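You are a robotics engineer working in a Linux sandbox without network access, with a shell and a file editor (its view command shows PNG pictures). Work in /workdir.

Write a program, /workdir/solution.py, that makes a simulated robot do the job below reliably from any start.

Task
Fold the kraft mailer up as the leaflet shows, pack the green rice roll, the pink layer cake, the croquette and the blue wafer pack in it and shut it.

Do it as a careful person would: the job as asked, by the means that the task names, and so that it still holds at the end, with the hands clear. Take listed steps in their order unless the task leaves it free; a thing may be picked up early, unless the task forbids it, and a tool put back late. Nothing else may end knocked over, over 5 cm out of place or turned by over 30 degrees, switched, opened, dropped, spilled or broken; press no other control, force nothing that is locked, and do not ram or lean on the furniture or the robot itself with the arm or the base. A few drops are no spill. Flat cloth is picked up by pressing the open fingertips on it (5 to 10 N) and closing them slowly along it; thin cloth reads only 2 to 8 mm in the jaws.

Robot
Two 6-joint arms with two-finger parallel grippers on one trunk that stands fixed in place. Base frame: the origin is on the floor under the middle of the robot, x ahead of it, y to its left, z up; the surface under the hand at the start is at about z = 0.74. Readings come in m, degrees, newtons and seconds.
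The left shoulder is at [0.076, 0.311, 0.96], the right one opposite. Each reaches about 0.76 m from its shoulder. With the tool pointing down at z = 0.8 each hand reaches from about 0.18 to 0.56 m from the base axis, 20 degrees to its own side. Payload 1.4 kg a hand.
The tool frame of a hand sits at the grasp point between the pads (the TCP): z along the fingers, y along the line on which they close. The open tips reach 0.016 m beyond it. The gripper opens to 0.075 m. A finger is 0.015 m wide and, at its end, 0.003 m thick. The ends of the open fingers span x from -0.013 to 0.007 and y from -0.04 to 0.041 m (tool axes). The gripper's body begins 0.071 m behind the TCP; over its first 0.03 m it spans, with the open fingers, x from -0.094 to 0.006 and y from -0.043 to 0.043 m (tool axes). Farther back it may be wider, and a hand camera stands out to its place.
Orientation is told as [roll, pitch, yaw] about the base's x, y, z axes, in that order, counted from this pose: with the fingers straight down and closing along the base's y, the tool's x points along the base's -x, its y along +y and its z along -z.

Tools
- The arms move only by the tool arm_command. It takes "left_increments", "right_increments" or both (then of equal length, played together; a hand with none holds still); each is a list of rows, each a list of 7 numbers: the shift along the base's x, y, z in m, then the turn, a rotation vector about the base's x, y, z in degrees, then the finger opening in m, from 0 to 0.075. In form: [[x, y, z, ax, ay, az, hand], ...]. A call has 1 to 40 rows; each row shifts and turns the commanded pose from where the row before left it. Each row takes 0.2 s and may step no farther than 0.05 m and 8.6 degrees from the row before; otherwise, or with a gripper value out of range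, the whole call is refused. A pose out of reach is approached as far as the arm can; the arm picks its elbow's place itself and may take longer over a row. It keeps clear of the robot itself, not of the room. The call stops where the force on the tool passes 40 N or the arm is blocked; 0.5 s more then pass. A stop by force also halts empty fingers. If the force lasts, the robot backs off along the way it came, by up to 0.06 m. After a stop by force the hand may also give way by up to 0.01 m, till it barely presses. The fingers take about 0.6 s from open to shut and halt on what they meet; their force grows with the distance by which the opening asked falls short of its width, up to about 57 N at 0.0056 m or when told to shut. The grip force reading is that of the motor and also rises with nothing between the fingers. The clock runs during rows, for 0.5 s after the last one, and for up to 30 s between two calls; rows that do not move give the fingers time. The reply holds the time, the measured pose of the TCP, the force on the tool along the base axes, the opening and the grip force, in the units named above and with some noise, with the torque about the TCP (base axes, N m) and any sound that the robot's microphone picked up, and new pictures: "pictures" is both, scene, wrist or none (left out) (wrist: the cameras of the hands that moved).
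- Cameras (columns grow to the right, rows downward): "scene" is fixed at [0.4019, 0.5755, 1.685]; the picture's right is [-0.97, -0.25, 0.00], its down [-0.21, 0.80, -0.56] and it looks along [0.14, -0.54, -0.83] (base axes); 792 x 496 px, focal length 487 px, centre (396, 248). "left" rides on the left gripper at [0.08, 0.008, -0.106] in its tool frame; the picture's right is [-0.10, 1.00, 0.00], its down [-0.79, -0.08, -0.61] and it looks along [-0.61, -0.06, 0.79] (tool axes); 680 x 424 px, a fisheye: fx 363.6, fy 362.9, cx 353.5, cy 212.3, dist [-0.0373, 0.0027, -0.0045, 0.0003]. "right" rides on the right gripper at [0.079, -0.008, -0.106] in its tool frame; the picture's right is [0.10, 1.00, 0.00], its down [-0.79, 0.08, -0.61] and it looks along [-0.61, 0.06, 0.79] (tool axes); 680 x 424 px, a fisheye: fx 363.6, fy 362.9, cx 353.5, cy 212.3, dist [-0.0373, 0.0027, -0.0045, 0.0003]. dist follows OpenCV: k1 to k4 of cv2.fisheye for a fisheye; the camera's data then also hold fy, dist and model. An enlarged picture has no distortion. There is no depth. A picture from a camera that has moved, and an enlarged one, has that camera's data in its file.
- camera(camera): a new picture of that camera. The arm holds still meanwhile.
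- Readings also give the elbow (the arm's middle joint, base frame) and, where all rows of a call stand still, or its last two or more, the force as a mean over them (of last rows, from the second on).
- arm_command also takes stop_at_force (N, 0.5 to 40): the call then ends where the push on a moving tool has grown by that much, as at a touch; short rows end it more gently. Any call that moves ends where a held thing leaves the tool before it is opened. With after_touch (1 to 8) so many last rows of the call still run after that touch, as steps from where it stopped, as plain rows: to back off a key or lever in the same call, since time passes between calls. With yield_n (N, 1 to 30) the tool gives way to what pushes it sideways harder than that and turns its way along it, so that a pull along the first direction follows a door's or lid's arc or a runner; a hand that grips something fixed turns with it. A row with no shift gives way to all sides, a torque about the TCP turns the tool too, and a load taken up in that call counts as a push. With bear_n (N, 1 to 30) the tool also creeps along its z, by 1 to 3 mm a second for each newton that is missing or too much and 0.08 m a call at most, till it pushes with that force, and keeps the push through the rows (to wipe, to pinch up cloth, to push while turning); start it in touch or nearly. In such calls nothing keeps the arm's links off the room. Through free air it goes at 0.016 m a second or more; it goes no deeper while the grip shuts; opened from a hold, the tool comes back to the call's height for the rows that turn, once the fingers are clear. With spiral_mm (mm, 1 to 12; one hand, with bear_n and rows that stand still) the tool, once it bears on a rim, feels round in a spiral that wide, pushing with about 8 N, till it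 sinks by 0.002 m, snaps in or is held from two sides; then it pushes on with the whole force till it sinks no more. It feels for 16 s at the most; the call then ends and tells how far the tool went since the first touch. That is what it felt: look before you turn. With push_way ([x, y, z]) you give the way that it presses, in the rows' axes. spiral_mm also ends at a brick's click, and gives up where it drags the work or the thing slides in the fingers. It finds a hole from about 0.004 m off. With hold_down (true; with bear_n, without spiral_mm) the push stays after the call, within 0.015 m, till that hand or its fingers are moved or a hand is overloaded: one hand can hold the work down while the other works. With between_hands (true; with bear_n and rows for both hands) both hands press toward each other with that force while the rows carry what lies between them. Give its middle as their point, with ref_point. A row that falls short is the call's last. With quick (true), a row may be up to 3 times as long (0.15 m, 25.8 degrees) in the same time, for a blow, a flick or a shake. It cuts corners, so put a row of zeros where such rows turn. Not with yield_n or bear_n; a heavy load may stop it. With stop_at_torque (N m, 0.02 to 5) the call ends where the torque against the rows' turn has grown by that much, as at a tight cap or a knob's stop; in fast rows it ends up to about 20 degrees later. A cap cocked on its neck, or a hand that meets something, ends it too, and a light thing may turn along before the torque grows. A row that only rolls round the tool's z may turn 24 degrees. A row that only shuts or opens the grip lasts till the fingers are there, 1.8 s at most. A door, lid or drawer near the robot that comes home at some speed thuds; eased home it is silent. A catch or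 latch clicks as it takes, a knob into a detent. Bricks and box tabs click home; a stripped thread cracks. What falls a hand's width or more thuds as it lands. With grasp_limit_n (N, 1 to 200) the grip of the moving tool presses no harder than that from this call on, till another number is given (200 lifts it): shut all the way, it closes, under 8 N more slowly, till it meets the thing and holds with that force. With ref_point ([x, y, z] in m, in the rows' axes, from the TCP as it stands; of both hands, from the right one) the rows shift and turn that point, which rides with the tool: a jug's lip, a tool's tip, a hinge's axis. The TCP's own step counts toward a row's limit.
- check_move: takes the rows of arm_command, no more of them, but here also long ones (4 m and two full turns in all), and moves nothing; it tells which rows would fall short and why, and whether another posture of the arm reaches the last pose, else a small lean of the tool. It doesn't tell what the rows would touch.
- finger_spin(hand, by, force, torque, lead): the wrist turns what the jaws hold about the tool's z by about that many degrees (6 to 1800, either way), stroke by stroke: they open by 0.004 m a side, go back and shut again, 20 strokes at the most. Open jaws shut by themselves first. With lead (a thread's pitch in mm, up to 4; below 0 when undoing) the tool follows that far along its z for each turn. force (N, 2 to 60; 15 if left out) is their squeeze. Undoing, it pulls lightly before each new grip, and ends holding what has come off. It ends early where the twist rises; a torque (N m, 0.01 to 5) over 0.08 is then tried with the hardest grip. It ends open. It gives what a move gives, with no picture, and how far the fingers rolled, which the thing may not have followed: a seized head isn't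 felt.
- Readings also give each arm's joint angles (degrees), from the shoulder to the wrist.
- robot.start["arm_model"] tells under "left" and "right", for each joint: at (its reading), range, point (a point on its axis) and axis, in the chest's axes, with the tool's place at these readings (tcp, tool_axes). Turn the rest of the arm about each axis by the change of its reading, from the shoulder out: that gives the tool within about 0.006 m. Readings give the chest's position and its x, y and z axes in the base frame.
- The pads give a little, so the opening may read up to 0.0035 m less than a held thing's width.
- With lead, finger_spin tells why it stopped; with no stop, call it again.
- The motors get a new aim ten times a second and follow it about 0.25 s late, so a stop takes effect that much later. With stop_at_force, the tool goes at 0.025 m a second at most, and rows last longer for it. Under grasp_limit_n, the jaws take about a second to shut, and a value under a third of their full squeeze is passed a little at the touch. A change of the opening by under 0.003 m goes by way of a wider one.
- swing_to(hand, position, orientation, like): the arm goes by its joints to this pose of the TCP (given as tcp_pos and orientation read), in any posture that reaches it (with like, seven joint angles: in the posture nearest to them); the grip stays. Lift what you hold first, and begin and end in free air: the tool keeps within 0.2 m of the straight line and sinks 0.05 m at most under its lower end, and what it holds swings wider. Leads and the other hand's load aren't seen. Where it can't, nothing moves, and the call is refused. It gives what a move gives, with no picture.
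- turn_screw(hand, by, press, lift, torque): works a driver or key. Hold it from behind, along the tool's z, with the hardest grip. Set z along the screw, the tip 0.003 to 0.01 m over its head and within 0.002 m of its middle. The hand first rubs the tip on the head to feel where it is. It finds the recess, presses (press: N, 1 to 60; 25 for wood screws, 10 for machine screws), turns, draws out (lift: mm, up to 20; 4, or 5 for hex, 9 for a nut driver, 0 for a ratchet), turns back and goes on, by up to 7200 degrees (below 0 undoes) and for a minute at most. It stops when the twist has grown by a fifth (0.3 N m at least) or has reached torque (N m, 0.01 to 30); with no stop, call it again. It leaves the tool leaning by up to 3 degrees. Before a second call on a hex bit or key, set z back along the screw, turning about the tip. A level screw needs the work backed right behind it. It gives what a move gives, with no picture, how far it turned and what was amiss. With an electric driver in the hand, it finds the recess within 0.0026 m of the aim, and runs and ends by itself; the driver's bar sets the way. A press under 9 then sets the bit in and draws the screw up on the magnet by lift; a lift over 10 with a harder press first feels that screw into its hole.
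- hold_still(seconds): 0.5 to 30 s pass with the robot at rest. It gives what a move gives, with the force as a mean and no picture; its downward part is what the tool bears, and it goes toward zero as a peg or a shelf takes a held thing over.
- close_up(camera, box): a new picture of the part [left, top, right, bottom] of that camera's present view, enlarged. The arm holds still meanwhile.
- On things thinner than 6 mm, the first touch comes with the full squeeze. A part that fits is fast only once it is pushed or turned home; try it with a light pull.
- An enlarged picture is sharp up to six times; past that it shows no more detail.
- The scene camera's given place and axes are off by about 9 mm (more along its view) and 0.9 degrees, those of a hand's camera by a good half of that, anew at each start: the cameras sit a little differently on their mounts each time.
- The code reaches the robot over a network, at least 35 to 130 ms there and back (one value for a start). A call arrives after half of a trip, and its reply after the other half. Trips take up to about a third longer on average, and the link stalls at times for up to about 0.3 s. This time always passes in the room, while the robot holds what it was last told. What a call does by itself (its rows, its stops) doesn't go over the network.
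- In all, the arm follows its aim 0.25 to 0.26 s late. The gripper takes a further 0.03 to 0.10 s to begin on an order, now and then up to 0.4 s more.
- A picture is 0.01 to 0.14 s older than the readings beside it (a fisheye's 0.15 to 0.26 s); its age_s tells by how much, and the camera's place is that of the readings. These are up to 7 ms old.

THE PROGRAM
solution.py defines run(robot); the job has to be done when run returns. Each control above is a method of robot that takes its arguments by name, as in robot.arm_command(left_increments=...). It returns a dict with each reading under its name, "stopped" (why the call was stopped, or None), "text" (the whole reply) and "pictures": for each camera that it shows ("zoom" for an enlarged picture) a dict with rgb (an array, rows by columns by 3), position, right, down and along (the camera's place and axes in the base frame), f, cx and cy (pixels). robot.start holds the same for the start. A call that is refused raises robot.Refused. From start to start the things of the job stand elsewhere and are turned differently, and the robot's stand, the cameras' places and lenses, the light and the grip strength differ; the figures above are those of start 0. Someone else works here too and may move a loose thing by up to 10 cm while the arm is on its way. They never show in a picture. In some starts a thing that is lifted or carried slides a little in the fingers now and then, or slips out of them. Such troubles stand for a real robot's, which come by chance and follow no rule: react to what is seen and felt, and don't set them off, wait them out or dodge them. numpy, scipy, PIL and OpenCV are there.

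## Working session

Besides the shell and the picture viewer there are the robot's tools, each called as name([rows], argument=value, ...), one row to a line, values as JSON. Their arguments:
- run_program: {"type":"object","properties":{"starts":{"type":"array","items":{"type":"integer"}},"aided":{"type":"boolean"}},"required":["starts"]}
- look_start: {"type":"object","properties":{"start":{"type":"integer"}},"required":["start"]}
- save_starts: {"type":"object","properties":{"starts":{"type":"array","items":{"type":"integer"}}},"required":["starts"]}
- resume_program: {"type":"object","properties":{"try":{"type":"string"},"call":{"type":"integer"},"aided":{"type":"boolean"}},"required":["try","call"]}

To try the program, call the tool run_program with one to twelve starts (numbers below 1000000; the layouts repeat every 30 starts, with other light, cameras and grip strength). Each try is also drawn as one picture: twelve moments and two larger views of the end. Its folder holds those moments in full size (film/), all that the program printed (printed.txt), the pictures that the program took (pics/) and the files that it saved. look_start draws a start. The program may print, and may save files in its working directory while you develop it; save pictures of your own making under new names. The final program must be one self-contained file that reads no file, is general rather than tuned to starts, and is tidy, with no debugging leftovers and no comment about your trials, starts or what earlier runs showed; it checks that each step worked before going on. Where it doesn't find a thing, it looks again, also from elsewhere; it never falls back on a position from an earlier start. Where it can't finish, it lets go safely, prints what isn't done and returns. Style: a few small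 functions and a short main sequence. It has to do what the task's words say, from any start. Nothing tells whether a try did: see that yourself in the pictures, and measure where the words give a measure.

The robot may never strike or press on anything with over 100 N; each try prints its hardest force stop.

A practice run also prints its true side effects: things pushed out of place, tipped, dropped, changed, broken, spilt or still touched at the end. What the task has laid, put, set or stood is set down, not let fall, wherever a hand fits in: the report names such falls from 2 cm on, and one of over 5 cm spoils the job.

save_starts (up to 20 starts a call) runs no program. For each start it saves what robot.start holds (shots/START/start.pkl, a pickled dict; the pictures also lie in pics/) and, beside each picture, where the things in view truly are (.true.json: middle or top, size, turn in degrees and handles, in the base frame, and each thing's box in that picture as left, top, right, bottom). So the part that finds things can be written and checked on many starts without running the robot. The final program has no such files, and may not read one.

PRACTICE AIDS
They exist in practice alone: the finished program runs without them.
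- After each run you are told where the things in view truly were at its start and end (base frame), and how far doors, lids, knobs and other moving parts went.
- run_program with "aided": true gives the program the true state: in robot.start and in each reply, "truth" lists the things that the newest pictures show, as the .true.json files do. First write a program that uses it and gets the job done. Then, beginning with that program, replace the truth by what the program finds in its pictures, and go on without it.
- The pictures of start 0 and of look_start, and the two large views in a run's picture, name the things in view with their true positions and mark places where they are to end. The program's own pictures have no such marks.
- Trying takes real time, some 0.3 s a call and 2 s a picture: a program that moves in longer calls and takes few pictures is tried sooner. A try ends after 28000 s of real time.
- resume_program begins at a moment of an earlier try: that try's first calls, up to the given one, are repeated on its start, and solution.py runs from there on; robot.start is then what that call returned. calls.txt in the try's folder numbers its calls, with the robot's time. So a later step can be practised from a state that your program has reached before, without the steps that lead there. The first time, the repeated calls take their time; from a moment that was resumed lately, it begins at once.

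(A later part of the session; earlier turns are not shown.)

```bash
cd /workdir; cat src/g_walls.py src/h_sides.py
```

```text
# ---------------------------------------------------------------- front and back wall

class Hinge:
    """Places and directions about a crease whose flap points `out` when flat and `up` when folded square."""

    def __init__(self, point, out, up=UP):
        self.point, self.out, self.up = point, out, up

    def way(self, degrees):
        return self.out * np.cos(np.radians(degrees)) + self.up * np.sin(np.radians(degrees))

    def at(self, degrees, lever, behind=0.0):
        """The place so many mm from the crease along a flap at this angle, and so many behind the flap."""
        return self.point + (lever * self.way(degrees) + behind * self.way(degrees - 90)) / 1000


def scoop(rig, name, hinge, length, angle):
    """Catch the edge of a flap that lies flat with one finger's pad, and raise the flap by an angle.

    A try that slips off still leaves the edge a little off the table, so that the next one gets under it.
    """
    hand, gap, force = rig.hands[name], 0.066, 5.0

    def pad(point, lean, push=np.zeros(3)):
        axes = tool_axes(leaning(hinge.out, lean), np.cross(UP, hinge.out) * SIDE[name])
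        return point - hinge.way(-lean) * gap / 2, axes, gap, push

    def beside(off, z, lean, forward=0.0, down=0.0):
        return pad(hinge.at(0, length + off, -z), lean, -forward * hinge.out - down * UP)

    def catch(lean):
        return [beside(off, z, lean, forward, down) for off, z, forward, down in (
            (9, 10, 0, 0), (9, 5, 0, 0), (9, 1, 0, 0), (9, -1, 0, 2), (6, -1, 2, 3), (2, -1, 4, 3), (-2, -1, force, 3),
            (-2, -1, force, 3), (0, -1, force, 2), (0, -1, force, 0))]

    rig.move({name: [beside(12, 80, 5), beside(12, 12, 5)]}, speed=0.045)
    rig.move({name: catch(4) + [beside(0, 1, 4, force), beside(0, 3, 4, force), beside(0, 3, 4), beside(12, 4, 4)]})
    for lean in (4, 4, 2, 2, 6, 6, 4, 4):
        rig.move({name: catch(lean)})
        before = hand.pose()[0] + hinge.way(-lean) * gap / 2
        rig.move({name: [beside(0, z, lean + more, force) for z, more in ((1, 0), (3, 0), (4, 5), (5, 12), (6, 18))]})
        flown = (before - hand.pose()[0] - hinge.way(-lean - 18) * gap / 2) @ hinge.out
        log('scoop', round(1000 * flown))  #D
        if flown < 0.009:
            break
        rig.move({name: [beside(0, 12, lean)]})
    first = np.degrees(10 / length)
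    rig.move({name: [pad(hinge.at(first, length), 38, -force * hinge.out)]
              + [pad(hinge.at(a, length - 15), 38, hinge.way(a + 90) * 150 / length - forward * hinge.out)
                 for a, forward in zip(np.linspace(2 * first, angle, 5), (force, 4, 2, 2, 2))]}, speed=0.02)
    rig.wait(3)
    rig.move({name: [pad(hinge.at(angle - 15, length - 15), 38), pad(hinge.at(angle - 20, length + 25), 38)]})


def sweep(rig, name, hinge, stations):
    """Push a wall round its crease with the shut fingers, through stations of angle, lever and lean."""
    path = []
    for a, b in zip(stations, stations[1:]):
        for angle, lever, lean in np.linspace(a, b, 2 + int(abs(b[0] - a[0]) / 10))[bool(path):]:
            axes = tool_axes(leaning(hinge.out, lean), np.cross(UP, hinge.out) * SIDE[name])
            push = hinge.way(angle + 90) * np.interp(angle, [20, 60, 135], [0, 130, 190]) / lever
            path.append((hinge.at(angle, lever, 3), axes, 0.0, push))
    rig.move({name: path}, speed=0.025)


class Hold:
    """One hand's pinch on a panel, by which it bends that panel's creases and holds or moves the whole box.

    The point and the directions of the wrist and of the hand camera are given in the flat blank.
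    """

    def __init__(self, rig, name, panel, point, wrist, camera, clear=70):
        self.rig, self.name, self.panel, self.clear = rig, name, panel, clear
        self.point, self.wrist, self.camera = np.r_[point, 0.0][:3], unit([*wrist, 0]), unit([*camera, 0])

    def pose(self, card, off=0.0):
        R = card.R[NAMES.index(self.panel)]
        return card.on(self.panel, *(self.point + off * self.wrist)), tool_axes(R @ self.wrist, R @ self.camera)

    def take(self):
        """Pinch the panel, unless the hand has it already."""
        if self.rig.holds.get(self.name) != self.panel:
            card = self.rig.belief.card()
            self.rig.travel({self.name: (*self.pose(card, self.clear), 0.04)})
            self.rig.move({self.name: [(*self.pose(card), 0.04)]}, speed=0.02)
            self.shut()
        return self

    def shut(self):
        self.rig.move({self.name: [(None, None, 0.02), (None, None, 0.01), (None, None, 0.0)]}, rest=2)
        if self.rig.hands[self.name].opening < 0.00055:
            raise Failed(f'the {self.name} hand missed the panel that it was to pinch')
        self.rig.holds[self.name] = self.panel

    def lead(self, end, lift=0.0, force=3.0):
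        """Move the hand as its panel moves when the mailer goes over to another state."""
        belief, pose = self.rig.belief, self.rig.riding(self.name, self.panel)
        path = [(*pose(Card(state)), -force * UP) for state in np.linspace(belief.x[belief.CARD], end, 7)]
        if lift:
            tip = path[-1][0]
            path = ([(tip + UP * lift, axes, 0.0) for tip, axes, _, _ in path[:1] + path]
                    + [(tip + UP * z, None, None) for z in np.linspace(lift, 0, 5)[1:]]
                    + [(tip, None, None, -share * force * UP) for share in (0.5, 1.0)])
        self.rig.move({self.name: path[1:]}, speed=0.02, turning=6)

    def bend(self, angles, force=3.0):
        belief = self.rig.belief
        end = belief.x.copy()
        end[[belief.index(crease) for crease in angles]] = np.radians(list(angles.values()))
        self.lead(end[belief.CARD], force=force)
        for crease, angle in angles.items():
            belief.expect(crease, angle, 3)
        belief.loosen(3, 1.5)

    def carry(self, x, y, yaw):
        belief = self.rig.belief
        end = belief.x[belief.CARD].copy()
        end[:3] = x, y, end[2] + np.radians(wrap(yaw - np.degrees(end[2])))
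        self.lead(end, lift=0.012)
        belief.x[belief.CARD] = end
        belief.loosen(5, 3)

    def roll(self, degrees, force=3.0):
        """Tip the box by so much about its edge on this hand's side."""
        card = self.rig.belief.card()
        (tip, axes), edge = self.rig.hands[self.name].aim, card.at(-SIDE[self.name] * 92, 0, 0)
        R = spin(card.way(0, -SIDE[self.name]), degrees)
        self.rig.move({self.name: [(edge + R @ (tip - edge), R @ axes, 0.0, -force * UP)]}, turning=4)

    def release(self):
        tip, axes = self.rig.hands[self.name].aim
        self.rig.holds[self.name] = None
        self.rig.move({self.name: [(None, None, width) for width in (0.004, 0.008, 0.014, 0.022, 0.03)]
                       + [(tip - (self.clear + 10) / 1000 * axes[:, 2], None, None)]})
        self.rig.belief.loosen(3, 1.5)


def front_hold(rig, name):
    u = -SIDE[name]
    return Hold(rig, name, 'front', (u * 66, -100), (u * 0.47, -1), (u, 0))


def flatten_front(rig, name, force):
    """With the outer finger of the hand that pinches it, press the front wall nearly flat and let it rise again."""
    card, gap = rig.belief.card(), 0.04
    hinge = Hinge(card.at(-SIDE[name] * 66, -58, 0.8), card.way(0, -1))
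    axes = tool_axes(slanted(card, name, 27, 25), card.way(-SIDE[name], 0))
    across = axes[:, 1] * np.sign(axes[:, 1] @ card.way(0, 1)) * gap / 2

    def pad(angle, push):
        return hinge.at(angle, 48, 2) + across, axes, gap, push * hinge.way(angle + 90)

    rig.move({name: [pad(88, 0), pad(100, 2), pad(115, 3), pad(130, 4), pad(145, 8), pad(155, force - 2), pad(163, force)]},
             speed=0.015)
    rig.wait(8)
    peek(rig, name)  #D
    missed = rig.hands[name].pose()[0][2] < TABLE + 0.013
    rig.move({name: [pad(145, 4), pad(130, 0), pad(115, 0), pad(100, 0), pad(90, 0), pad(80, 0), pad(70, 0)]})
    if missed:
        raise Failed('the finger slid off the front wall')
    rig.belief.expect('front', 90, 6)
    for side in 'LR':
        rig.belief.expect('front ear ' + side, -28, 12)
    rig.belief.loosen(3, 1.5)


def crease_front(rig):
    """While one hand holds the base down, the other lifts the front wall off the table."""
    card, name, holder, side = rig.belief.card(), rig.front_hand, rig.lid_hand, SIDE[rig.lid_hand]
    rig.press_on(holder, card.at(30 * side, 15, 1.6), tool_axes(leaning(card.way(0, 1), 45), card.way(-side, 0)), 20)
    card = rig.look(name)
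    for _ in range(4):
        if card.angle['front'] < 25:
            scoop(rig, name, Hinge(card.at(30 * side, -58, 0.8), card.way(0, -1)), 61, 74)
            rig.belief.expect('front', 25, 12)
            card = rig.look(name, unsure=['front'])
    if card.angle['front'] < 25:
        raise Failed('the front wall could not be lifted off the table')
    rig.move({name: [(card.at(30 * side, -130, 90), None, None)]})
    rig.lift_off(holder)
    rig.belief.expect('front', card.angle['front'] - 6, 5)


def get_under_lid(rig):
    """One hand presses the front wall down, which tips the blank up, and the other slides its fingers under the lid."""
    card, name, tipper, side = rig.belief.card(), rig.lid_hand, rig.front_hand, SIDE[rig.lid_hand]
    axes = tool_axes(leaning(card.way(0, -1), 15), card.way(-side, 0))
    rig.travel({name: (card.at(0, 330, 90), tool_axes(leaning(card.way(0, 1), 55), card.way(-side, 0)), 0.0),
                tipper: (card.at(0, -80, 90), axes, 0.0)})
    card = rig.look(*HANDS, mm=4)
    front, back = (Hinge(card.at(0, v * 58, 0.8), card.way(0, v)) for v in (-1, 1))
    under, flat = max(4, card.angle['back'] - 12), card.angle['back'] < 16
    arc = [(front.at(angle, 42, -1), None, None) for angle in np.linspace(card.angle['front'] + 20, 0, 8)]
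    sweep(rig, name, back, [(under + 12, 275, 55), (under, 265, 55)])
    if flat:
        rig.move({tipper: arc + [(None, None, None, -2 * UP)]}, speed=0.02)
    peek(rig, tipper)  #D
    sweep(rig, name, back, [(under, 265, 55), (under, 205, 55)])
    if flat:
        rig.move({tipper: arc[::-1] + [(card.at(0, -70, 90), None, None)]}, speed=0.02)
    return under


def raise_back(rig):
    """While one hand holds the base down, the other bends the back wall over until it will stay upright."""
    name, holder, side = rig.lid_hand, rig.front_hand, SIDE[rig.lid_hand]
    under, card = get_under_lid(rig), rig.belief.card()
    rig.press_on(holder, card.at(0, -28, 1.6), tool_axes(leaning(card.way(0, -1), 45), card.way(-side, 0)), 20)
    rig.belief.expect('back', under + 4, 4)
    card = rig.look(*HANDS, mm=5)
    hinge = Hinge(card.at(0, 58, 0.8), card.way(0, 1))
    sweep(rig, name, hinge, [(under, 205, 55), (max(under, 55), 210, 55), (70, 170, 55), (75, 45, 50), (120, 45, 30),
                             (153, 45, 22)])
    rig.wait(15)
    peek(rig, name)  #D
    sweep(rig, name, hinge, [(153, 45, 22), (70, 45, 35), (55, 80, 45)])
    for crease, angle in (('back', 82), ('lid', 0), ('back ear L', -6), ('back ear R', -6)):
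        rig.belief.expect(crease, angle, 6)
    rig.move({name: [(card.at(0, 200, 120), None, None)]}, speed=0.045)
    rig.travel({name: (card.at(-60 * side, 290, 240), tool_axes(UP, side * LEFT), 0.075)})
    rig.lift_off(holder, 0.05)
    if rig.look(*HANDS, unsure=['back']).angle['back'] < 68:
        raise Failed('the back wall did not stay up')


def turn_round(rig):
    """Carry the mailer round by its front wall, so that this wall faces the robot."""
    name, side = rig.front_hand, SIDE[rig.lid_hand]
    x, y, bearing = rig.station(0.25, 0.42)
    yaw = bearing - 90 + 15 * side
    hold = Hold(rig, name, 'front', (40 * side, -100), (0, -1), (-side, 0)).take()
    hold.bend({'front': 88})
    rig.wait(4)
    hold.bend({'front': 78})
    hold.carry(x + 0.015, y, yaw)
    rig.look(rig.lid_hand)
    hold.bend({'front': 56})
    hold.release()
    rig.belief.expect('front', 50, 8)
    rig.park(name)
    if abs(wrap(rig.look(*HANDS, mm=6, unsure=['front', 'back']).yaw - yaw)) > 25:
        raise Failed('the mailer could not be turned round')


def raise_front(rig):
    """Square the mailer, bend its front wall so far that it stands upright by itself, and take hold of it again."""
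    name, holder, side = rig.lid_hand, rig.front_hand, SIDE[rig.lid_hand]
    x, y, bearing = rig.station(0.25, 0.42)
    hold = front_hold(rig, name).take()
    hold.bend({'front': 90})
    hold.carry(x, y, bearing - 90)
    card = rig.look(holder, unsure=['front', 'back'])
    if not card.near(x, y, bearing - 90):
        raise Failed('the mailer could not be set square')
    rig.press_on(holder, card.at(40 * side, 30, 1.6), tool_axes(slanted(card, holder, 30, 18), card.way(side, 0)), 18)
    for force in (15, 19, 23):
        flatten_front(rig, name, force)
        card = rig.look(name, unsure=['front'])
        rig.move({name: [(*hold.pose(card), 0.04)]})
        hold.shut()
        hold.bend({'front': 90})
        if card.angle['front'] > 86:
            break
    rig.lift_off(holder)
    rig.park(holder)
    if card.angle['front'] < 80:
        raise Failed('the front wall did not stay up')


# ---------------------------------------------------------------- ears and side walls

LETTER = {'left': 'L', 'right': 'R'}


def slanted(card, name, outward, forward):
    """The direction that leans from the vertical to the hand's own side and to the box's front by these angles."""
    return unit(UP + np.tan(np.radians(outward)) * card.way(-SIDE[name], 0) + np.tan(np.radians(forward)) * card.way(0, -1))


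def fold_ear(rig, name, wall, most=172):
    """Sweep the ear on this hand's side of the front or back wall round, nearly flat against that wall."""
    card, back = rig.belief.card(), wall == 'back'
    own, ear = card.way(-SIDE[name], 0), f'{wall} ear {LETTER[name]}'
    hinge = Hinge(card.on(wall, -SIDE[name] * 89.4, 84 if back else -84), own, card.R[NAMES.index(wall)][:, 2])
    axes = tool_axes(slanted(card, name, *((42, 22) if back else (25, -8))), own + 0.45 * back * card.way(0, 1))
    first = min(card.angle[ear], 60) - 6
    rig.move({name: [(hinge.at(first, 110, 12) + UP * 0.06, axes, 0.0), (hinge.at(first, 85, 12), None, None),
                     (hinge.at(first, 42, 10), None, None)]}, speed=0.04)
    rig.move({name: [(hinge.at(a, 40, 5) - UP * np.interp(a, [70, 130], [0, 0.012 * back]), None, None, 2.5 * hinge.way(a + 90))
                     for a in np.linspace(first, most, 11)[1:]]}, speed=0.02)
    rig.wait(5 if back else 1.5)
    peek(rig, name)  #D
    rig.move({name: [(hinge.at(a, 40, 5), None, None) for a in range(most - 20, 45, -20)]
              + [(hinge.at(30, 90) + UP * 0.05, None, None)]})
    rig.belief.expect(ear, 90, 8)
    rig.belief.doubt('back', 5)


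def side_path(card, name):
    """The open hand's way round a side wall: its inner finger raises the flap and rolls the inner wall down."""
    own, front, u = card.way(-SIDE[name], 0), card.way(0, -1), -SIDE[name]
    foot, top = Hinge(card.at(u * 91.7, -15, 0.8), own), Hinge(card.at(u * 88.5, -15, 62.8), UP, -own)

    def pose(hinge, angle, lever, outward, forward, gap, force):
        axes = spin(np.cross(UP, own), outward) @ tool_axes(leaning(front, forward), front)
        across = axes[:, 1] * np.sign(axes[:, 1] @ own)
        return hinge.at(angle, lever, 2) + across * gap / 2000, axes, gap / 1000, force * hinge.way(angle + 90)

    return [pose(foot, 8, 145, 35, 0, 0, 0), pose(foot, 7, 105, 40, 0, 0, 0), pose(foot, 30, 110, 45, 5, 0, 1),
            pose(foot, 50, 113, 45, 10, 0, 1), pose(foot, 70, 114, 35, 20, 25, 1), pose(foot, 90, 114, 25, 25, 50, 1),
            pose(top, 30, 52, 25, 25, 55, 2), pose(top, 60, 52, 25, 25, 60, 2), pose(top, 90, 52, 25, 25, 62, 2),
            pose(top, 120, 52, 18, 25, 55, 2), pose(top, 150, 52, 8, 25, 34, 1), pose(top, 175, 50, 0, 25, 14, 0)]


def roll_side(rig, name, holder):
    """Raise the side wall on this hand's side, roll its inner wall down and press its tabs home."""
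    belief, hand, L = rig.belief, rig.hands[name], LETTER[name]
    path = side_path(belief.card(), name)
    rig.move({name: [(path[0][0] + UP * 0.08, *path[0][1:3]), path[0]]}, speed=0.04)
    holder.roll(9)
    rig.move({name: [path[1]]})
    holder.roll(-9, 8)
    rig.clicks = 0
    rig.move({name: path[2:]}, speed=0.015)
    belief.loosen(4, 1.5)
    tip = path[-1][0]
    for squeeze, push in ((28, 13), (40, 16), (40, 20), (55, 24)):
        rig.move({name: [(tip, None, 0.0)]}, grasp_limit_n=squeeze, rest=2)
        if hand.opening < 0.0035:
            raise Failed(f'the fingers did not catch the {name} wall')
        for crease in ('outer ', 'top ', 'inner '):
            belief.expect(crease + L, 90, 0.5)
        if hand.opening < 0.009:
            rig.move({name: [(tip, None, 0.0)]}, grasp_limit_n=0.75 * push, rest=1)
            rig.move({name: [(tip - UP * 0.003, None, 0.0, -push * UP)]}, rest=2)
        peek(rig, name, hand.opening, rig.clicks)  #D
        if rig.clicks >= 2:
            rig.move({name: [(tip, None, 0.0)]}, grasp_limit_n=200, rest=2)
            rig.holds[name] = 'outer ' + L
            return
    raise Failed(f'the tabs of the {name} wall did not click home')


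def side_hold(rig, name):
    u = -SIDE[name]
    return Hold(rig, name, 'outer ' + LETTER[name], (u * 124, -12, 2.5), (u, -0.55), (0, -1))


def ear_hold(rig, name):
    u = -SIDE[name]
    return Hold(rig, name, 'back ear ' + LETTER[name], (u * 127, 88), (u * 1.07, 1), (u, -1))


def open_ears(card, name):
    return [wall for wall in ('back', 'front') if card.angle[f'{wall} ear {LETTER[name]}'] < 72]


def fold_ears(rig, name):
    """Fold in both ears on one hand's side while the other hand holds the front wall."""
    card = rig.look(name, unsure=['back'])
    for _ in range(5):
        if open_ears(card, name):
            wall = open_ears(card, name)[0]
            fold_ear(rig, name, wall)
            card = rig.look(name, unsure=[f'{wall} ear {LETTER[name]}', 'back'])
    if open_ears(card, name):
        raise Failed(f'the {name} ears did not stay folded')


def first_ears(rig):
    name = rig.front_hand
    if open_ears(rig.belief.card(), name):
        hold = front_hold(rig, rig.lid_hand).take()
        fold_ears(rig, name)
        hold.release()
        rig.belief.expect('front', 92, 4)
        rig.park(*HANDS)
    if open_ears(rig.look(*HANDS, unsure=['back', 'back ear ' + LETTER[name], 'front ear ' + LETTER[name]]), name):
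        raise Failed(f'the {name} ears did not stay folded')


def second_ears(rig):
    front_hold(rig, rig.front_hand).take().bend({'front': 90})
    fold_ears(rig, rig.lid_hand)


def first_side(rig):
    """While one hand holds the back wall upright by its ear, the other rolls its side wall."""
    name = rig.front_hand
    if any(open_ears(rig.belief.card(), hand) for hand in HANDS):
        first_ears(rig)
        second_ears(rig)
    front = front_hold(rig, name).take()
    hold = ear_hold(rig, rig.lid_hand).take()
    hold.bend({'back': 90, hold.panel: 90}, force=8)
    front.release()
    rig.belief.expect('front', 92, 4)
    rig.park(name)
    if rig.look(name, unsure=['back']).angle['back'] < 82:
        raise Failed('the back wall could not be held upright')
    roll_side(rig, name, hold)
    hold.release()
    rig.belief.expect('back', 89, 2)
    rig.park(hold.name)


def second_side(rig):
    """While one hand holds the finished side wall, the other rolls its own."""
    name, hold = rig.lid_hand, side_hold(rig, rig.front_hand).take()
    rig.look(name)
    roll_side(rig, name, hold)
    side_hold(rig, name).release()
    rig.park(name)


def centre_box(rig):
    """Set the box where both hands reach into it."""
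    place = 0.442, rig.station(0.13, 0.0)[1], -90
    hold = side_hold(rig, rig.front_hand).take()
    hold.carry(*place)
    hold.release()
    rig.park(*HANDS)
    if not rig.look(*HANDS, 'scene', mm=5).near(*place):
        raise Failed('the box could not be set in place')
```

```bash
cd /workdir; cat src/i_pack.py src/j_lid.py src/k_main.py
```

```text
# ---------------------------------------------------------------- packing

class Snack:
    """A snack's hand, hue and least colour strength, size, the shape of its coloured part, and its place in the box."""

    def __init__(self, name, hand, hue, strength, size, corner, foot, slot):
        self.name, self.hand, self.hue, self.strength, self.slot = name, hand, hue, strength, slot
        self.size = np.array(size) / 1000
        ball = unit(np.array([p for p in np.ndindex(3, 3, 3) if p != (1, 1, 1)]) - 1) * corner / 1000
        core = np.array(list(np.ndindex(2, 2, 2))) * 2 - 1
        self.shape = (core[:, None] * (self.size / 2 - corner / 1000) + ball).reshape(-1, 3)
        self.shape[:, 2] = np.maximum(self.shape[:, 2], foot / 1000 - self.size[2] / 2)

    def patches(self, picture):
        """The convex outlines of the patches of this snack's colour."""
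        log = np.log(cv2.GaussianBlur(picture['rgb'].astype(np.float32), (0, 0), 0.8) + 8)
        colour = ((log[..., 0] - log[..., 1]) + 1j * (log[..., 2] - log[..., 1])) * np.exp(-1j * np.radians(self.hue))
        least = max(self.strength, np.percentile(colour.real, 90) + 0.1)
        mask = (colour.real > least) & (np.abs(colour.imag) < 0.4 * colour.real) & (log.max(2) > 3.6)
        mask = (cv2.blur(mask.astype(np.float32), (3, 3)) > 0.4).astype(np.uint8)
        near = int(0.016 * picture['f'] / max(picture['position'][2] - TABLE, 0.1))
        count, groups = cv2.connectedComponents(cv2.dilate(mask, np.ones((near, near))))
        patches = [np.argwhere((groups == k) & (mask > 0))[:, ::-1] for k in range(1, count)]
        return [cv2.convexHull(np.ascontiguousarray(p, np.int32))[:, 0] + 0.5 for p in patches if len(p) > 25]

    def find(self, belief, picture, z=TABLE + 0.0135):
        """The snack's middle, the yaw of its length, and how well its patch fits (0 to 1); None if it is not seen."""
        cam, best = belief.camera(picture)[0], None

        def footprint(pixels):
            m = cv2.moments(cv2.convexHull((1000 * on_plane(cam, pixels, z)[:, :2]).astype(np.float32)))
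            spread = np.sqrt(np.abs(np.linalg.eigvalsh([[m['mu20'], m['mu11']], [m['mu11'], m['mu02']]])) / max(m['m00'], 1))
            return (np.array([m['m10'], m['m01'], 0.0]) / max(m['m00'], 1) / 1000 + UP * z,
                    np.degrees(np.arctan2(2 * m['mu11'], m['mu20'] - m['mu02'])) / 2, spread + 1e-3)

        for patch in self.patches(picture):
            seen = middle, yaw, _ = footprint(patch)
            if not (0.12 < middle[0] < 0.85 and abs(middle[1]) < 0.7):
                continue
            for _ in range(6):
                drawn = footprint(project(cam, middle + self.shape @ spin(UP, yaw).T))
                middle, yaw = middle + seen[0] - drawn[0], yaw + np.clip(wrap(2 * (seen[1] - drawn[1])) / 2, -15, 15)
            fit = np.prod(np.minimum(seen[2] / drawn[2], drawn[2] / seen[2]))
            if fit > 0.35 and (best is None or fit > best[2]):
                best = middle, yaw, fit
        return best


SNACKS = [Snack('green rice roll', 'left', -114, 0.35, (66, 28, 21), 8, 0, (-44, 34)),
          Snack('pink layer cake', 'left', 16, 0.38, (54, 32, 20), 1, 12, (-46, -23)),
          Snack('croquette', 'right', -64, 0.62, (66, 27, 21), 10, 0, (22, -23)),
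          Snack('blue wafer pack', 'right', 124, 0.26, (61, 32, 18), 3, 0, (26, 34))]


def spot(rig, snack, *cameras):
    """The best sight of a snack in new pictures of these cameras, or None."""
    sights = [snack.find(rig.belief, rig.picture(camera)) for camera in cameras]
    return max([sight for sight in sights if sight], key=lambda sight: sight[2], default=None)


def search(rig, snack):
    """Look for a snack from several places until it is seen."""
    side = SIDE[snack.hand]
    for x, y, camera in ((0.38, 0.38, -AHEAD), (0.36, 0.25, side * LEFT), (0.34, 0.45, side * LEFT - AHEAD),
                         (0.34, 0.3, -side * LEFT - AHEAD), (0.45, 0.3, -AHEAD)):
        rig.travel({snack.hand: (np.array([x, side * y, 0.98]), tool_axes(UP, camera), 0.0)})
        sight = spot(rig, snack, snack.hand)
        if not sight or sight[2] < 0.6:
            sight = max([s for s in (sight, spot(rig, snack, 'scene')) if s], key=lambda s: s[2], default=None)
        if sight:
            return sight
    raise Failed(f'the {snack.name} was not found')


def grip_axes(hand, sight):
    """The most upright way of the hand to span a snack that lies so; None if it is out of reach."""
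    tip, yaw = sight[0] - UP * 0.0065, sight[1]
    home = unit((hand.chain.points[1] - tip) * [1, 1, 0])
    for lean, tilt, twist in ((0, 0, 0), (0, 6, 0), (12, 6, 0), (24, 8, 0), (24, 10, 10), (34, 10, 10)):
        for way in sorted((spin(UP, yaw + half) @ AHEAD for half in (0, 180)), key=lambda way: -way @ home):
            way = spin(UP, np.clip(np.degrees(np.arcsin(np.cross(way, home)[2])), -twist, twist)) @ way
            across = np.cross(UP, way)
            axes = spin(way, -tilt * np.sign(across @ home)) @ tool_axes(leaning(way, lean), way)
            if all(hand.reaches(tip + UP * z, axes) for z in (0.0, 0.06)):
                return axes
    return None


def lower(rig, name, tip, slack):
    """Go gently down to a point. Returns whether the fingertips got to within so much of its height."""
    rig.move({name: [(tip, None, None)]}, speed=0.007)
    return rig.hands[name].pose()[0][2] < tip[2] + slack


def holds(rig, snack):
    return 0.014 < rig.hands[snack.hand].opening < snack.size[1] + 0.008


def pick(rig, snack, sight, spare):
    """Close in on a snack, looking on the way, and take it with fingers this much wider. Returns whether it is held."""
    name, height = snack.hand, 0.06
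    for _ in range(6):
        tip = sight[0] * [1, 1, 0] + UP * (TABLE + 0.007)
        axes = grip_axes(rig.hands[name], sight)
        if axes is None:
            return False
        rig.travel({name: (tip + UP * height, axes, snack.size[1] + spare)})
        before, sight = sight, spot(rig, snack, name)
        log('pick', snack.name, height, sight and (sight[0] * 1000, round(sight[1]), round(sight[2], 2)), rig.robot.seen.get(snack.name, {}).get('centre'), rig.robot.seen.get(snack.name, {}).get('yaw'))  #D
        if not sight:
            return False
        if np.linalg.norm(sight[0] - before[0]) > 0.009 or abs(wrap(2 * (sight[1] - before[1]))) > 16:
            rig.move({name: [(tip + UP * 0.06, None, None)]})
            height = 0.06
        elif height > 0.03:
            height = 0.026
        else:
            tip[:2] = sight[0][:2]
            if lower(rig, name, tip, 0.009):
                rig.move({name: [(None, None, 0.0)]}, grasp_limit_n=14, rest=2)
            rig.move({name: [(tip + UP * 0.05, None, None)]}, speed=0.012)
            return holds(rig, snack)
    return False


def set_down(rig, snack, tip):
    """Lower a held snack until it lies, open the fingers a little and draw them out along their length."""
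    name, hand = snack.hand, rig.hands[snack.hand]
    lower(rig, name, tip, 1.0)
    rig.move({name: [(None, None, hand.opening + more) for more in (0.0, 0.004, 0.008)]}, grasp_limit_n=200, rest=1)
    rig.move({name: [(tip - 0.04 * hand.aim[1][:, 2], None, None)]}, speed=0.02)


def place(rig, snack):
    """Carry a snack into the box, where there is most room, then over to its place, and set it down there."""
    name, hand, belief, (u, v) = snack.hand, rig.hands[snack.hand], rig.belief, snack.slot
    lean, forward = min(np.degrees(np.arcsin(-hand.aim[1][2, 0])), 22), 21 if v > 0 else -5

    def pose(u, v, z):
        card = belief.card()
        return card.at(u, v, z), tool_axes(slanted(card, name, lean, forward), card.way(-SIDE[name], 0)), None

    rig.travel({name: pose(-SIDE[name] * 200, -20, 95)})
    for _ in range(4):
        if not holds(rig, snack):
            return
        rig.move({name: [pose(u, -18, 95)]})
        picture = rig.picture(name)
        belief.loosen(8, 4)
        belief.update([picture])
        tip = hand.pose()[0]
        sight = snack.find(belief, picture, tip[2] + 0.0065)
        off = np.clip(1000 * (sight[0] - tip) @ belief.card().axes[:, 0] - 4 * SIDE[name], -20, 20) if sight else 0.0
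        log('held', snack.name, round(hand.opening, 4), sight and (belief.card().local(sight[0]) - belief.card().local(tip), round(sight[1]), round(sight[2], 2)))  #D
        way_in = np.sign(u) * 44 - off, min(v, 16)
        rig.move({name: [pose(*way_in, 80)]})
        if all(lower(rig, name, pose(*way_in, z)[0], 0.008) for z in (46, 19)):
            rig.move({name: [pose(u - off, v, 19)]}, speed=0.008)
            set_down(rig, snack, pose(u - off, v, 3 + abs(forward) / 4)[0])
            rig.move({name: [pose(u, -18, 100)]})
            return
    rig.move({name: [pose(u, -18, 95), pose(-SIDE[name] * 190, -20, 95), pose(-SIDE[name] * 190, -20, 25)]})
    set_down(rig, snack, pose(-SIDE[name] * 190, -20, 6)[0])


def coax(rig, snack, sight):
    """Draw a snack that lies beyond the hand's grasp nearer, with the fingertips on its top."""
    name, hand = snack.hand, rig.hands[snack.hand]
    home = unit((hand.chain.points[1] - sight[0]) * [1, 1, 0])
    top = sight[0] + UP * snack.size[2] / 2
    axes = hand.within_reach(top + UP * 0.04, tool_axes(UP, SIDE[name] * np.cross(home, UP) + 0.3 * home))
    rig.travel({name: (top + UP * 0.04, axes, 0.0)})
    sight = spot(rig, snack, name) or sight
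    way = spin(UP, sight[1]) @ AHEAD
    top = sight[0] + UP * snack.size[2] / 2 + way * np.sign(way @ home) * 0.012
    rig.move({name: [(top + UP * 0.015, None, None)]})
    lower(rig, name, top - UP * 0.004, 1.0)
    rig.move({name: [(top, None, None, -4 * UP), (top + home * 0.05, None, None, 2 * home - 4 * UP)]}, speed=0.01)
    rig.lift_off(name, 0.06)


def in_box(rig, sight):
    return bool(sight) and (np.abs(rig.belief.card().local(sight[0])[:2]) < [88, 58]).all()


def pack_one(rig, snack, tries):
    """Make one try at packing a snack. Returns whether it is then seen to lie in the box."""
    sight = search(rig, snack)
    for _ in range(4 * (tries > 0)):
        if not in_box(rig, sight) and grip_axes(rig.hands[snack.hand], sight) is None:
            coax(rig, snack, sight)
            sight = search(rig, snack)
    if not in_box(rig, sight) and pick(rig, snack, sight, (0.03, 0.03, 0.013)[tries % 3]):
        place(rig, snack)
        picture = rig.picture(snack.hand)
        rig.belief.loosen(5, 3)
        rig.belief.update([picture])
        sight = snack.find(rig.belief, picture, TABLE + 0.012)
        log('packed', snack.name, sight and (rig.belief.card().local(sight[0]), round(sight[1]), round(sight[2], 2)))  #D
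    rig.move({snack.hand: [(np.maximum(rig.hands[snack.hand].aim[0], [0, -1, 0.86]), None, None)]})
    rig.park(snack.hand)
    return in_box(rig, sight)


def pack(rig):
    """Pack the snacks in turn; one that is far off or will not come waits until the others are in."""
    for tries in range(6):
        for snack in SNACKS:
            if snack.name not in rig.packed and pack_one(rig, snack, tries):
                rig.packed.add(snack.name)
    for snack in SNACKS:
        if snack.name not in rig.packed:
            raise Failed(f'the {snack.name} could not be packed')


# ---------------------------------------------------------------- the lid

def follow(rig, angles, poses, speed=0.02):
    """Take creases to new angles, with each hand posed by a function of the card."""
    belief = rig.belief
    end = belief.x.copy()
    end[[belief.index(crease) for crease in angles]] = np.radians(list(angles.values()))
    count = 2 + int(np.abs(end - belief.x).max() / np.radians(10))
    cards = [Card(state) for state in np.linspace(belief.x[belief.CARD], end[belief.CARD], count)[1:]]
    rig.move({name: [pose(card) for card in cards] for name, pose in poses.items()}, speed=speed, turning=6)
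    for crease, angle in angles.items():
        belief.expect(crease, angle, 4)
    belief.loosen(3, 1.5)


def lid_hold(rig):
    return Hold(rig, 'right', 'lid', (53, 196, 0.8), (1.43, 1), (-1, 1.43))


def wing_hinge(card):
    lid = card.R[NAMES.index('lid')]
    return Hinge(card.on('lid', 83.3, 196), lid[:, 0], lid[:, 2])


def wing_path(card, hold):
    """The open hand's way round the right wing: one finger folds it flat, the other backs the lid."""
    hinge, axes = wing_hinge(card), hold.pose(card)[1]
    stations = ((-15, 75, 20), (-20, 34, 20), (0, 32, 20), (30, 32, 32), (60, 32, 43), (90, 32, 45), (110, 32, 38),
                (130, 32, 27), (150, 31, 16), (170, 30, 6))
    return [(hinge.at(angle, lever, 2) - hinge.up * gap / 2000, axes, gap / 1000,
             np.interp(angle, [0, 90, 150], [0, 3, 0]) * hinge.way(angle + 90)) for angle, lever, gap in stations]


def fingertip(panel, point, axes, force):
    """A pose function for shut fingertips that push on the outer face of a panel."""
    k = NAMES.index(panel)
    return lambda card: (card.on(panel, *point), axes, 0.0, force * card.R[k][:, 2])


def right_wing(rig):
    """While the left hand steadies the lid, the right one folds its wing flat and pinches wing and lid together."""
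    rig.look(*HANDS, mm=4)
    steady = Hold(rig, 'left', 'lid', (-60, 208), (-1.43, 1), (-1, -1.43), 85)
    steady.take()
    card, hold = rig.look('right'), lid_hold(rig)
    path = wing_path(card, hold)
    rig.travel({'right': (path[0][0] + card.axes @ [0.02, -0.04, 0.03], *path[0][1:3])})
    rig.move({'right': path[:1]})
    rig.move({'right': path[1:]}, speed=0.015)
    rig.move({'right': [(*hold.pose(card), 0.0)]}, rest=3)
    rig.belief.expect('wing R', 172, 1)
    steady.release()


def left_wing(rig):
    """The left hand pushes its wing in, and the right one lowers the lid until that wing is inside the wall."""
    card = rig.look('left')
    axes = tool_axes(slanted(card, 'left', 55, 0), card.way(-1, 0))
    wing = fingertip('wing L', (-121, 192, -5), axes, 2)
    rig.move({'left': [(card.on('wing L', u, v, -12), axes, 0.0) for u, v in ((-175, 200), (-121, 192))]}, speed=0.04)
    follow(rig, {'wing L': 102}, {'left': wing})
    peek(rig, 'left')  #D
    follow(rig, {'lid': 45}, {'left': wing, 'right': rig.riding('right', 'lid')})
    card = rig.belief.card()
    rig.move({'left': [(card.on('wing L', -121, 192, -20), None, None),
                       (card.on('wing L', -121, 192, -60) + UP * 0.05, None, None)]})
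    rig.belief.expect('wing L', 88, 4)


def tuck_in(rig):
    """The left fingertips bend the tuck and keep it bent while the right hand lowers it behind the front wall."""
    belief, k = rig.belief, NAMES.index('tuck')
    card = belief.card()
    axes = tool_axes(slanted(card, 'left', 25, 28), card.way(-1, 0))
    rig.travel({'left': (card.at(-130, -30, 210), axes, 0.0)})
    card = rig.look(*HANDS)
    keep, first, force = rig.riding('right', 'lid'), card.angle['lid'], np.array([0.0, 0.0, 3.0])
    rig.move({'left': [(card.on('tuck', -5, 280, off), axes, 0.0) for off in (-35, -10)]})
    for lid, tuck in [(first, a) for a in range(10, 111, 10)] + [(46, 114), (52, 113), (58, 111), (64, 108), (72, 103)]:
        belief.expect('lid', lid, 3)
        belief.expect('tuck', tuck, 4)
        card = belief.card()
        goal = card.on('tuck', -5, 233.8 + np.interp(tuck if lid < 46 else 118, [80, 118], [47, 36]), -3)
        for _ in range(3):
            push = card.R[k] @ force
            rig.move({'left': [(goal, axes, 0.0, push)], 'right': [(*keep(card), -push * [1, 1, 0.7])]})
            short = (goal - rig.hands['left'].pose()[0]) @ card.R[k] * [0, 1, 1]
            force = np.clip(force + 200 * short, [0, -4, 0], [0, 4, 12])
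            if np.linalg.norm(short) < 0.004:
                break
        if lid >= 46: peek(rig, 'left', force)  #D
    rig.move({'left': [(card.on('tuck', -5, 264, -25), None, None), (card.at(-20, -85, 135), None, None)],
              'right': [(None, None, None)]})
    belief.expect('tuck', 100, 5)


def shut_lid(rig):
    """The left hand takes the lid over, the right one draws out from under it, and the left one presses it shut."""
    card = rig.belief.card()
    axes = tool_axes(slanted(card, 'left', 20, 0), card.way(-1, 0))
    rig.move({'left': [(card.on('lid', -15, 195, -40), axes, 0.0)]})
    card = rig.look('left')
    finger = fingertip('lid', (-15, 195, -2), axes, 3)
    rig.move({'left': [(card.on('lid', -15, 195, -8), axes, 0.0), finger(card)]}, speed=0.01)
    (tip, grip), (across, along, inward) = rig.hands['right'].aim, card.R[NAMES.index('lid')].T
    pivot = tip + 0.03 * across
    rig.move({'right': [(pivot + spin(along, a) @ (tip - pivot) - up * inward, spin(along, a) @ grip, gap) for a, gap, up in
                        ((0, 0.004, 0), (7, 0.009, 0), (14, 0.018, 0.002), (22, 0.032, 0.005))]}, turning=4)
    peek(rig, 'left')  #D
    tip, grip = rig.hands['right'].aim
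    rig.move({'right': [(tip - 0.1 * grip[:, 2], None, None)]}, speed=0.015)
    rig.belief.expect('wing R', 100, 5)
    rig.park('right')
    rig.look('right', mm=8)
    press_lid(rig)


def press_lid(rig):
    """The left fingertips push the lid down onto the walls and hold it there a while."""
    card = rig.belief.card()
    finger = fingertip('lid', (-15, 195, -2), tool_axes(slanted(card, 'left', 20, 0), card.way(-1, 0)), 3)
    follow(rig, {'lid': 90, 'tuck': 88}, {'left': finger})
    rig.move({'left': [(None, None, None, -8 * UP)]})
    rig.wait(6)
    peek(rig, 'left')  #D
    rig.lift_off('left')
    rig.park('left')
    rig.belief.expect('lid', 87, 6)
    if rig.look(*HANDS, 'scene').angle['lid'] < 86:
        raise Failed('the lid did not stay shut')


# ---------------------------------------------------------------- the job

STEPS = (lay_out, crease_front, raise_back, turn_round, raise_front, first_ears, second_ears, first_side, second_side,
         centre_box, pack, right_wing, left_wing, tuck_in, shut_lid)


def let_go(rig):
    """Open both hands, draw them back and up, and see how the mailer stands."""
    troubles = Failed, rig.robot.Refused
    for name, hand in rig.hands.items():
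        tip, axes = hand.pose()
        back = np.clip(0.93 - tip[2], 0, 0.08)
        with suppress(*troubles):
            rig.move({name: [(tip, axes, max(hand.opening, 0.012) + 0.012)]}, grasp_limit_n=200, rest=2)
            rig.move({name: [(tip + back * (0.4 * UP - axes[:, 2]), None, None)]}, speed=0.015)
    rig.holds.clear()
    for name in HANDS:
        with suppress(*troubles):
            rig.park(name)
    boxed = min(rig.belief.card().angle['outer ' + side] for side in 'LR') > 45
    loose = [crease for crease in CREASES if crease.startswith(('lid', 'tuck', 'wing') if boxed else ('front', 'back'))]
    for crease in loose:
        rig.belief.doubt(crease, 4)
    rig.look(*HANDS, 'scene', mm=8, unsure=loose)


def attempt(rig, step):
    """Do a step, letting go and starting it afresh if it goes wrong. Returns what was wrong in the end, or None."""
    for _ in range(3):
        try:
            return step(rig)
        except (Failed, rig.robot.Refused) as error:
            trouble = error
            log('RETRY', step.__name__, error)  #D
            let_go(rig)
    return trouble


def run(robot):
    rig = Rig(robot)
    for k, step in enumerate(STEPS):
        trouble = attempt(rig, step)
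        if trouble:
            print(f'Stopped: {trouble}. Not done:', ', '.join(s.__name__.replace('_', ' ') for s in STEPS[k:]))
            return
    print('The mailer is folded, packed and shut.')
```

```bash
cd /workdir; cat dev.py; cat lg.sh ov.sh
```

```text
"""loads the parts of the program into one namespace"""
import glob as _g
for _f in sorted(_g.glob('/workdir/src/*.py')):
    exec(compile(open(_f).read(),_f,'exec'),globals())
np.set_printoptions(precision=1,suppress=True,linewidth=220)
def tag(r,name,key=None):
    p=dict(r['pictures'][key or name],camera=name)
    if name in HANDS: p['q']=np.radians(r[name+'_joint angles'])[Chain.JOINTS]
    return p
def toolR(o): return Rotation.from_euler('xyz',o,degrees=True).as_matrix()@DOWN
def overlay(bel,pic,trace=True):
    im=pic['rgb'].copy(); cam,_=bel.camera(pic); card=bel.card()
    P,_,_=card.rim(); d=P-cam['position']; L=np.linalg.norm(d,axis=1)
    vis=card.hit(cam['position'],d/L[:,None])[1]>L-0.003
    for a in project(cam,P[vis&(d@cam['along']>0.02)]): cv2.circle(im,(int(a[0]),int(a[1])),1,(255,0,0),-1)
    if trace and (getattr(bel,'trace',None) or {}).get(pic['camera']):
        for a,g in zip(*bel.trace[pic['camera']][1:]): cv2.circle(im,(int(a[0]),int(a[1])),1,(0,255,0) if g else (255,255,0),-1)
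    return im
import pickle,os,time
from PIL import Image
class Proxy:
    """counts calls, keeps replies and the truth, saves the state for resuming"""
    def __init__(s,robot): s.r=robot; s.start=robot.start; s.n=0; s.truth={}; s.seen={}; s.Refused=robot.Refused; s.rig=None; s.note(robot.start)
    def note(s,r):
        if r.get('pictures') and r.get('truth'):
            s.seen={t['name'].replace('kraft mailer ',''):t for t in r['truth']}; s.truth.update(s.seen)
    def __getattr__(s,k):
        if k.startswith('__'): raise AttributeError(k)
        def f(**kw):
            r=getattr(s.r,k)(**kw); s.n+=1; s.note(r)
            os.makedirs('rec',exist_ok=True); pickle.dump(dict(r,call=k,kw=kw),open(f'rec/{s.n:04d}.pkl','wb'))
            odd=[l for l in r['text'].split('\n') if not l.startswith(('stops so far','clock','left_','right_','left joints','right joints','chest'))]
            if k not in('camera','close_up') and ([l for l in odd if not l.startswith('hardest press')] or r['stopped']): log('  !',s.n,(r['stopped'] or '')[:90],' | '.join(l for l in odd if not l.startswith(('hardest press','stopped in')))[:130])
            return r
        return f
def checkpoint(rig,name=''):
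    px=rig.robot; rig.robot=None; os.makedirs('ck',exist_ok=True)
    pickle.dump((rig,px.n,px.truth),open(f'ck/{px.n}.pkl','wb')); rig.robot=px
    if name: print('== ck',px.n,name,'t=%.0f'%rig.reply['clock'])
def begin(robot,resume=None):
    px=Proxy(robot)
    if resume:
        rig,px.n,px.truth=pickle.load(open(_g.glob(f'/workdir/runs/{resume[0]:03d}_*/ck/{resume[1]}.pkl')[0],'rb')); rig.robot=px
        return rig
    return Rig(px)
def short(n): return ''.join(w[0] for w in n.split())
TRUE={'front wall':'front','back wall':'back','lid':'lid','tuck flap':'tuck'}
for _s,_S in (('left','L'),('right','R')):
    for _a,_b in (('front ear','front ear'),('back ear','back ear'),('outer wall','outer'),('wall top','top'),('inner wall','inner'),('lid wing','wing')): TRUE[f'{_s} {_a}']=f'{_b} {_S}'
def ang(rig):
    s=rig.robot.seen; m=s.get('kraft mailer',{})
    print('    T',m.get('centre'),m.get('yaw'),m.get('tilt'),{TRUE[n]:t['now'] for n,t in s.items() if 'now' in t and abs(t['now'])>0.5})
def adopt(rig,place=False):
    """copy the true crease angles (and place) into the belief"""
    b=rig.belief
    for n,t in rig.robot.seen.items():
        if 'now' in t: b.expect(TRUE[n],t['now'],0.3)
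def hold(card,yaw,*tilts):
    """tool down with the camera towards azimuth yaw of the box frame, then tilted about box axes"""
    R=spin(UP,yaw-180)@DOWN
    for ax,d in tilts: R=spin({'u':[1,0,0],'v':[0,1,0],'z':UP}[ax],d)@R
    return card.axes@R
def say(rig,h,tag=''):
    H=rig.hands[h]; c=rig.belief.card(); p,R=H.pose()
    print(rig.robot.n,tag,h[0],'tip',c.local(p),'aim',c.local(H.aim[0]),'rot',np.degrees(rotvec(R@H.aim[1].T))@c.axes,'F',H.force@c.axes,'w %.1f'%(1000*H.opening),'MISS %.3f'%H.miss if getattr(H,'miss',0)>1e-3 else '')
def see(rig,cam,use=True):
    p=rig.picture(cam); rig.belief.trace=None
    if use=='truth': adopt(rig)
    n=rig.belief.update(p) if use else 0
    os.makedirs('ov',exist_ok=True); Image.fromarray(overlay(rig.belief,p)).save(f'ov/{rig.robot.n:04d}_{cam}.png'); checkpoint(rig)
    return p
def quickstart(robot):
    rig=begin(robot); b=rig.belief; m=rig.robot.truth['kraft mailer']
    b.x[54:57]=[*m['centre'][:2],np.radians(m['yaw'])]; b.loosen(1,0.3)
    b.update(dict(robot.start['pictures']['scene'],camera='scene'))
    rig.move({h:[(np.array([0.36,s*0.16,0.9]),spin(UP,-s*35)@DOWN,0.075)] for h,s in (('left',1),('right',-1))},rest=1)
    for h in HANDS:
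        p=rig.picture(h); H=rig.hands[h]
        print(h,b.calibrate_mount(p,H.tcp,H.tool,H.opening),b.update(p))
    return rig
def zoom(rig,h,side=0,half=30):
    H=rig.hands[h]; x=353.5+side*(H.opening/2+0.0016)/0.142*363+(-6 if h=='left' else 6); y=170
    return rig.robot.close_up(camera=h,box=[int(x-half*1.6),int(y-half),int(x+half*1.6),int(y+half)])
def retruth(rig,cam):
    """look, and put the card where the truth says (mm rounding only)"""
    see(rig,cam,False); adopt(rig); ang(rig)
def line(rig,h,*names,tag=''):
    H=rig.hands[h]; c=rig.belief.card(); p,R=H.pose(); s=rig.robot.seen; inv={v:k for k,v in TRUE.items()}; m=s.get('kraft mailer',{})
    print(rig.robot.n,tag,c.local(p),'F',(H.force@c.axes).round(),[s.get(inv[n],{}).get('now') for n in names],m.get('centre'),m.get('yaw'))
def reach(rig,h,tip,R):
    H=rig.hands[h]; q,m=H.chain.inverse(tip-TIP*R[:,2],R,H.aim_q); _,_,P,_=H.chain.forward(q)
    return 'miss %.3f q %s wrist-dist %.3f'%(m,np.degrees(q).round(),np.linalg.norm(P[3]-P[1]))
_move=Rig.move
def _ckmove(self,*a,**k):
    if isinstance(self.robot,Proxy) and hasattr(self,'reply'): checkpoint(self)
    return _move(self,*a,**k)
Rig.move=_ckmove
_picture=Rig.picture
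def _ckpicture(self,*a,**k):
    if isinstance(self.robot,Proxy) and hasattr(self,'reply'): checkpoint(self)
    return _picture(self,*a,**k)
Rig.picture=_ckpicture
def est(rig): c=rig.belief.card(); print('    E',c.origin[:2]*1000,round(c.yaw,1),{k:round(v) for k,v in c.angle.items() if abs(v)>2})
def park(rig,name): rig.travel({name:(np.array([0.36,SIDE[name]*0.25,0.95]),tool_axes(UP,SIDE[name]*LEFT),0.075)})

# ---- harness for whole runs
import traceback
def log(*a):
    with open('log.txt','a') as f: print(*a,file=f)
def state(rig):
    c=rig.belief.card(); s=rig.robot.seen; m=s.get('kraft mailer'); out=[]
    out.append('E(%.0f,%.0f,%.0f)'%(*c.origin[:2]*1000,c.yaw))
    if m: out.append('T-E(%.0f,%.0f,%.0f)'%(*(np.array(m['centre'][:2])-c.origin[:2])*1000,wrap(m['yaw']-c.yaw))+(' tilt%s'%m['tilt'] if m.get('tilt') else ''))
    T={TRUE[n]:t['now'] for n,t in s.items() if 'now' in t}; last=rig.__dict__.setdefault('last',{})
    for n in CREASES:
        t=T.get(n); e=c.angle[n]
        if t is not None and (abs(t-last.get(n,0))>2.5 or abs(t-e)>7): out.append('%s %.0f/%.0f'%(short(n) if ' ' in n else n,t,e)); last[n]=t
    return ' '.join(out)
_update=Belief.update
CUR=[None]
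def _logupdate(self,pictures,unsure=()):
    self.trace={}; rig=CUR[0]
    if rig is not None:
        os.makedirs('bp',exist_ok=True); pickle.dump((self,pictures,unsure,rig.robot.truth),open(f'bp/{rig.robot.n:04d}.pkl','wb'))
    _update(self,pictures,unsure)
    if rig is not None:
        a,b,j=self.overlap; ov='%.2f'%a+('>%.2f JUMP '%b+str({k:round(v) for k,v in zip(['x','y','yaw']+CREASES,j*([1000]*2+[57.3]*17)) if v}) if j.any() else '')
        os.makedirs('ov',exist_ok=True); ns=[]
        for p in pictures:
            t=self.trace.get(p['camera']); ns.append(p['camera'][0]+str(int(t[2].sum()) if t else 0))
            Image.fromarray(overlay(self,p)).save(f'ov/{rig.robot.n:04d}_{p["camera"]}.jpg',quality=88)
        log(rig.robot.n,*ns,ov,state(rig))
Belief.update=_logupdate
PEEK=[True]
def peek(rig,name,*more):
    if not PEEK[0]: return
    p=rig.picture('scene'); H=rig.hands[name]; c=rig.belief.card()
    os.makedirs('ov',exist_ok=True); Image.fromarray(overlay(rig.belief,p,False)).save(f'ov/{rig.robot.n:04d}_peek.jpg',quality=88)
    log(rig.robot.n,'peek',state(rig),'| tip',c.local(H.pose()[0]).round(),'aim',c.local(H.aim[0]).round(),'F',(H.force@c.axes).round(),*more)
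_steer=Hand.steer
def _logsteer(self,*a):
    r=_steer(self,*a)
    if self.miss>0.003 and CUR[0] is not None and getattr(self,'told_miss',None)!=CUR[0].robot.n:
        self.told_miss=CUR[0].robot.n; log('  MISS',CUR[0].robot.n,self.name,'%.3f'%self.miss,np.degrees(self.aim_q).round())
    return r
Hand.steer=_logsteer
def whole(robot,resume=None,last=None,peeks=True):
    """resume=(run,start,step name)"""
    PEEK[0]=peeks; names=[s.__name__ for s in STEPS]; first=0
    if resume:
        px=Proxy(robot); rig,px.n,px.truth=pickle.load(open(_g.glob(f'/workdir/runs/{resume[0]:03d}_start{resume[1]}/ck/{resume[2]}.pkl')[0],'rb')); rig.robot=px; first=names.index(resume[2])
    else: rig=begin(robot)
    CUR[0]=rig
    for step in STEPS[first:names.index(last)+1 if last else None]:
        px=rig.robot; rig.robot=None; os.makedirs('ck',exist_ok=True); pickle.dump((rig,px.n,px.truth),open(f'ck/{step.__name__}.pkl','wb')); rig.robot=px
        log('==',step.__name__,px.n)
        try:
            e=attempt(rig,step)
            if e: log('FAILED',e); print('FAILED',step.__name__,e); return
        except Exception: log(traceback.format_exc()); print('ERROR',step.__name__,traceback.format_exc()[-300:]); return
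    log('== end',rig.robot.n); print('DONE')
Rig.move=_move; Rig.picture=_picture
#!/bin/bash
# lg.sh RUN_START [from-step] [lines]
sed -n "/^== ${2:-lay_out}/,\$p" /workdir/runs/$1/log.txt | grep -v '^  File\|^    \|^Traceback\|^$' | cut -c1-${4:-190} | head -n ${3:-60}
#!/bin/bash
for f in /workdir/runs/$1*/log.txt; do echo $(basename $(dirname $f)) $(grep -E '^==' $f | tail -1) ; grep -E '^RETRY|^FAILED|Error' $f | cut -c1-120 | uniq -c | sed 's/^/   /'; done
```

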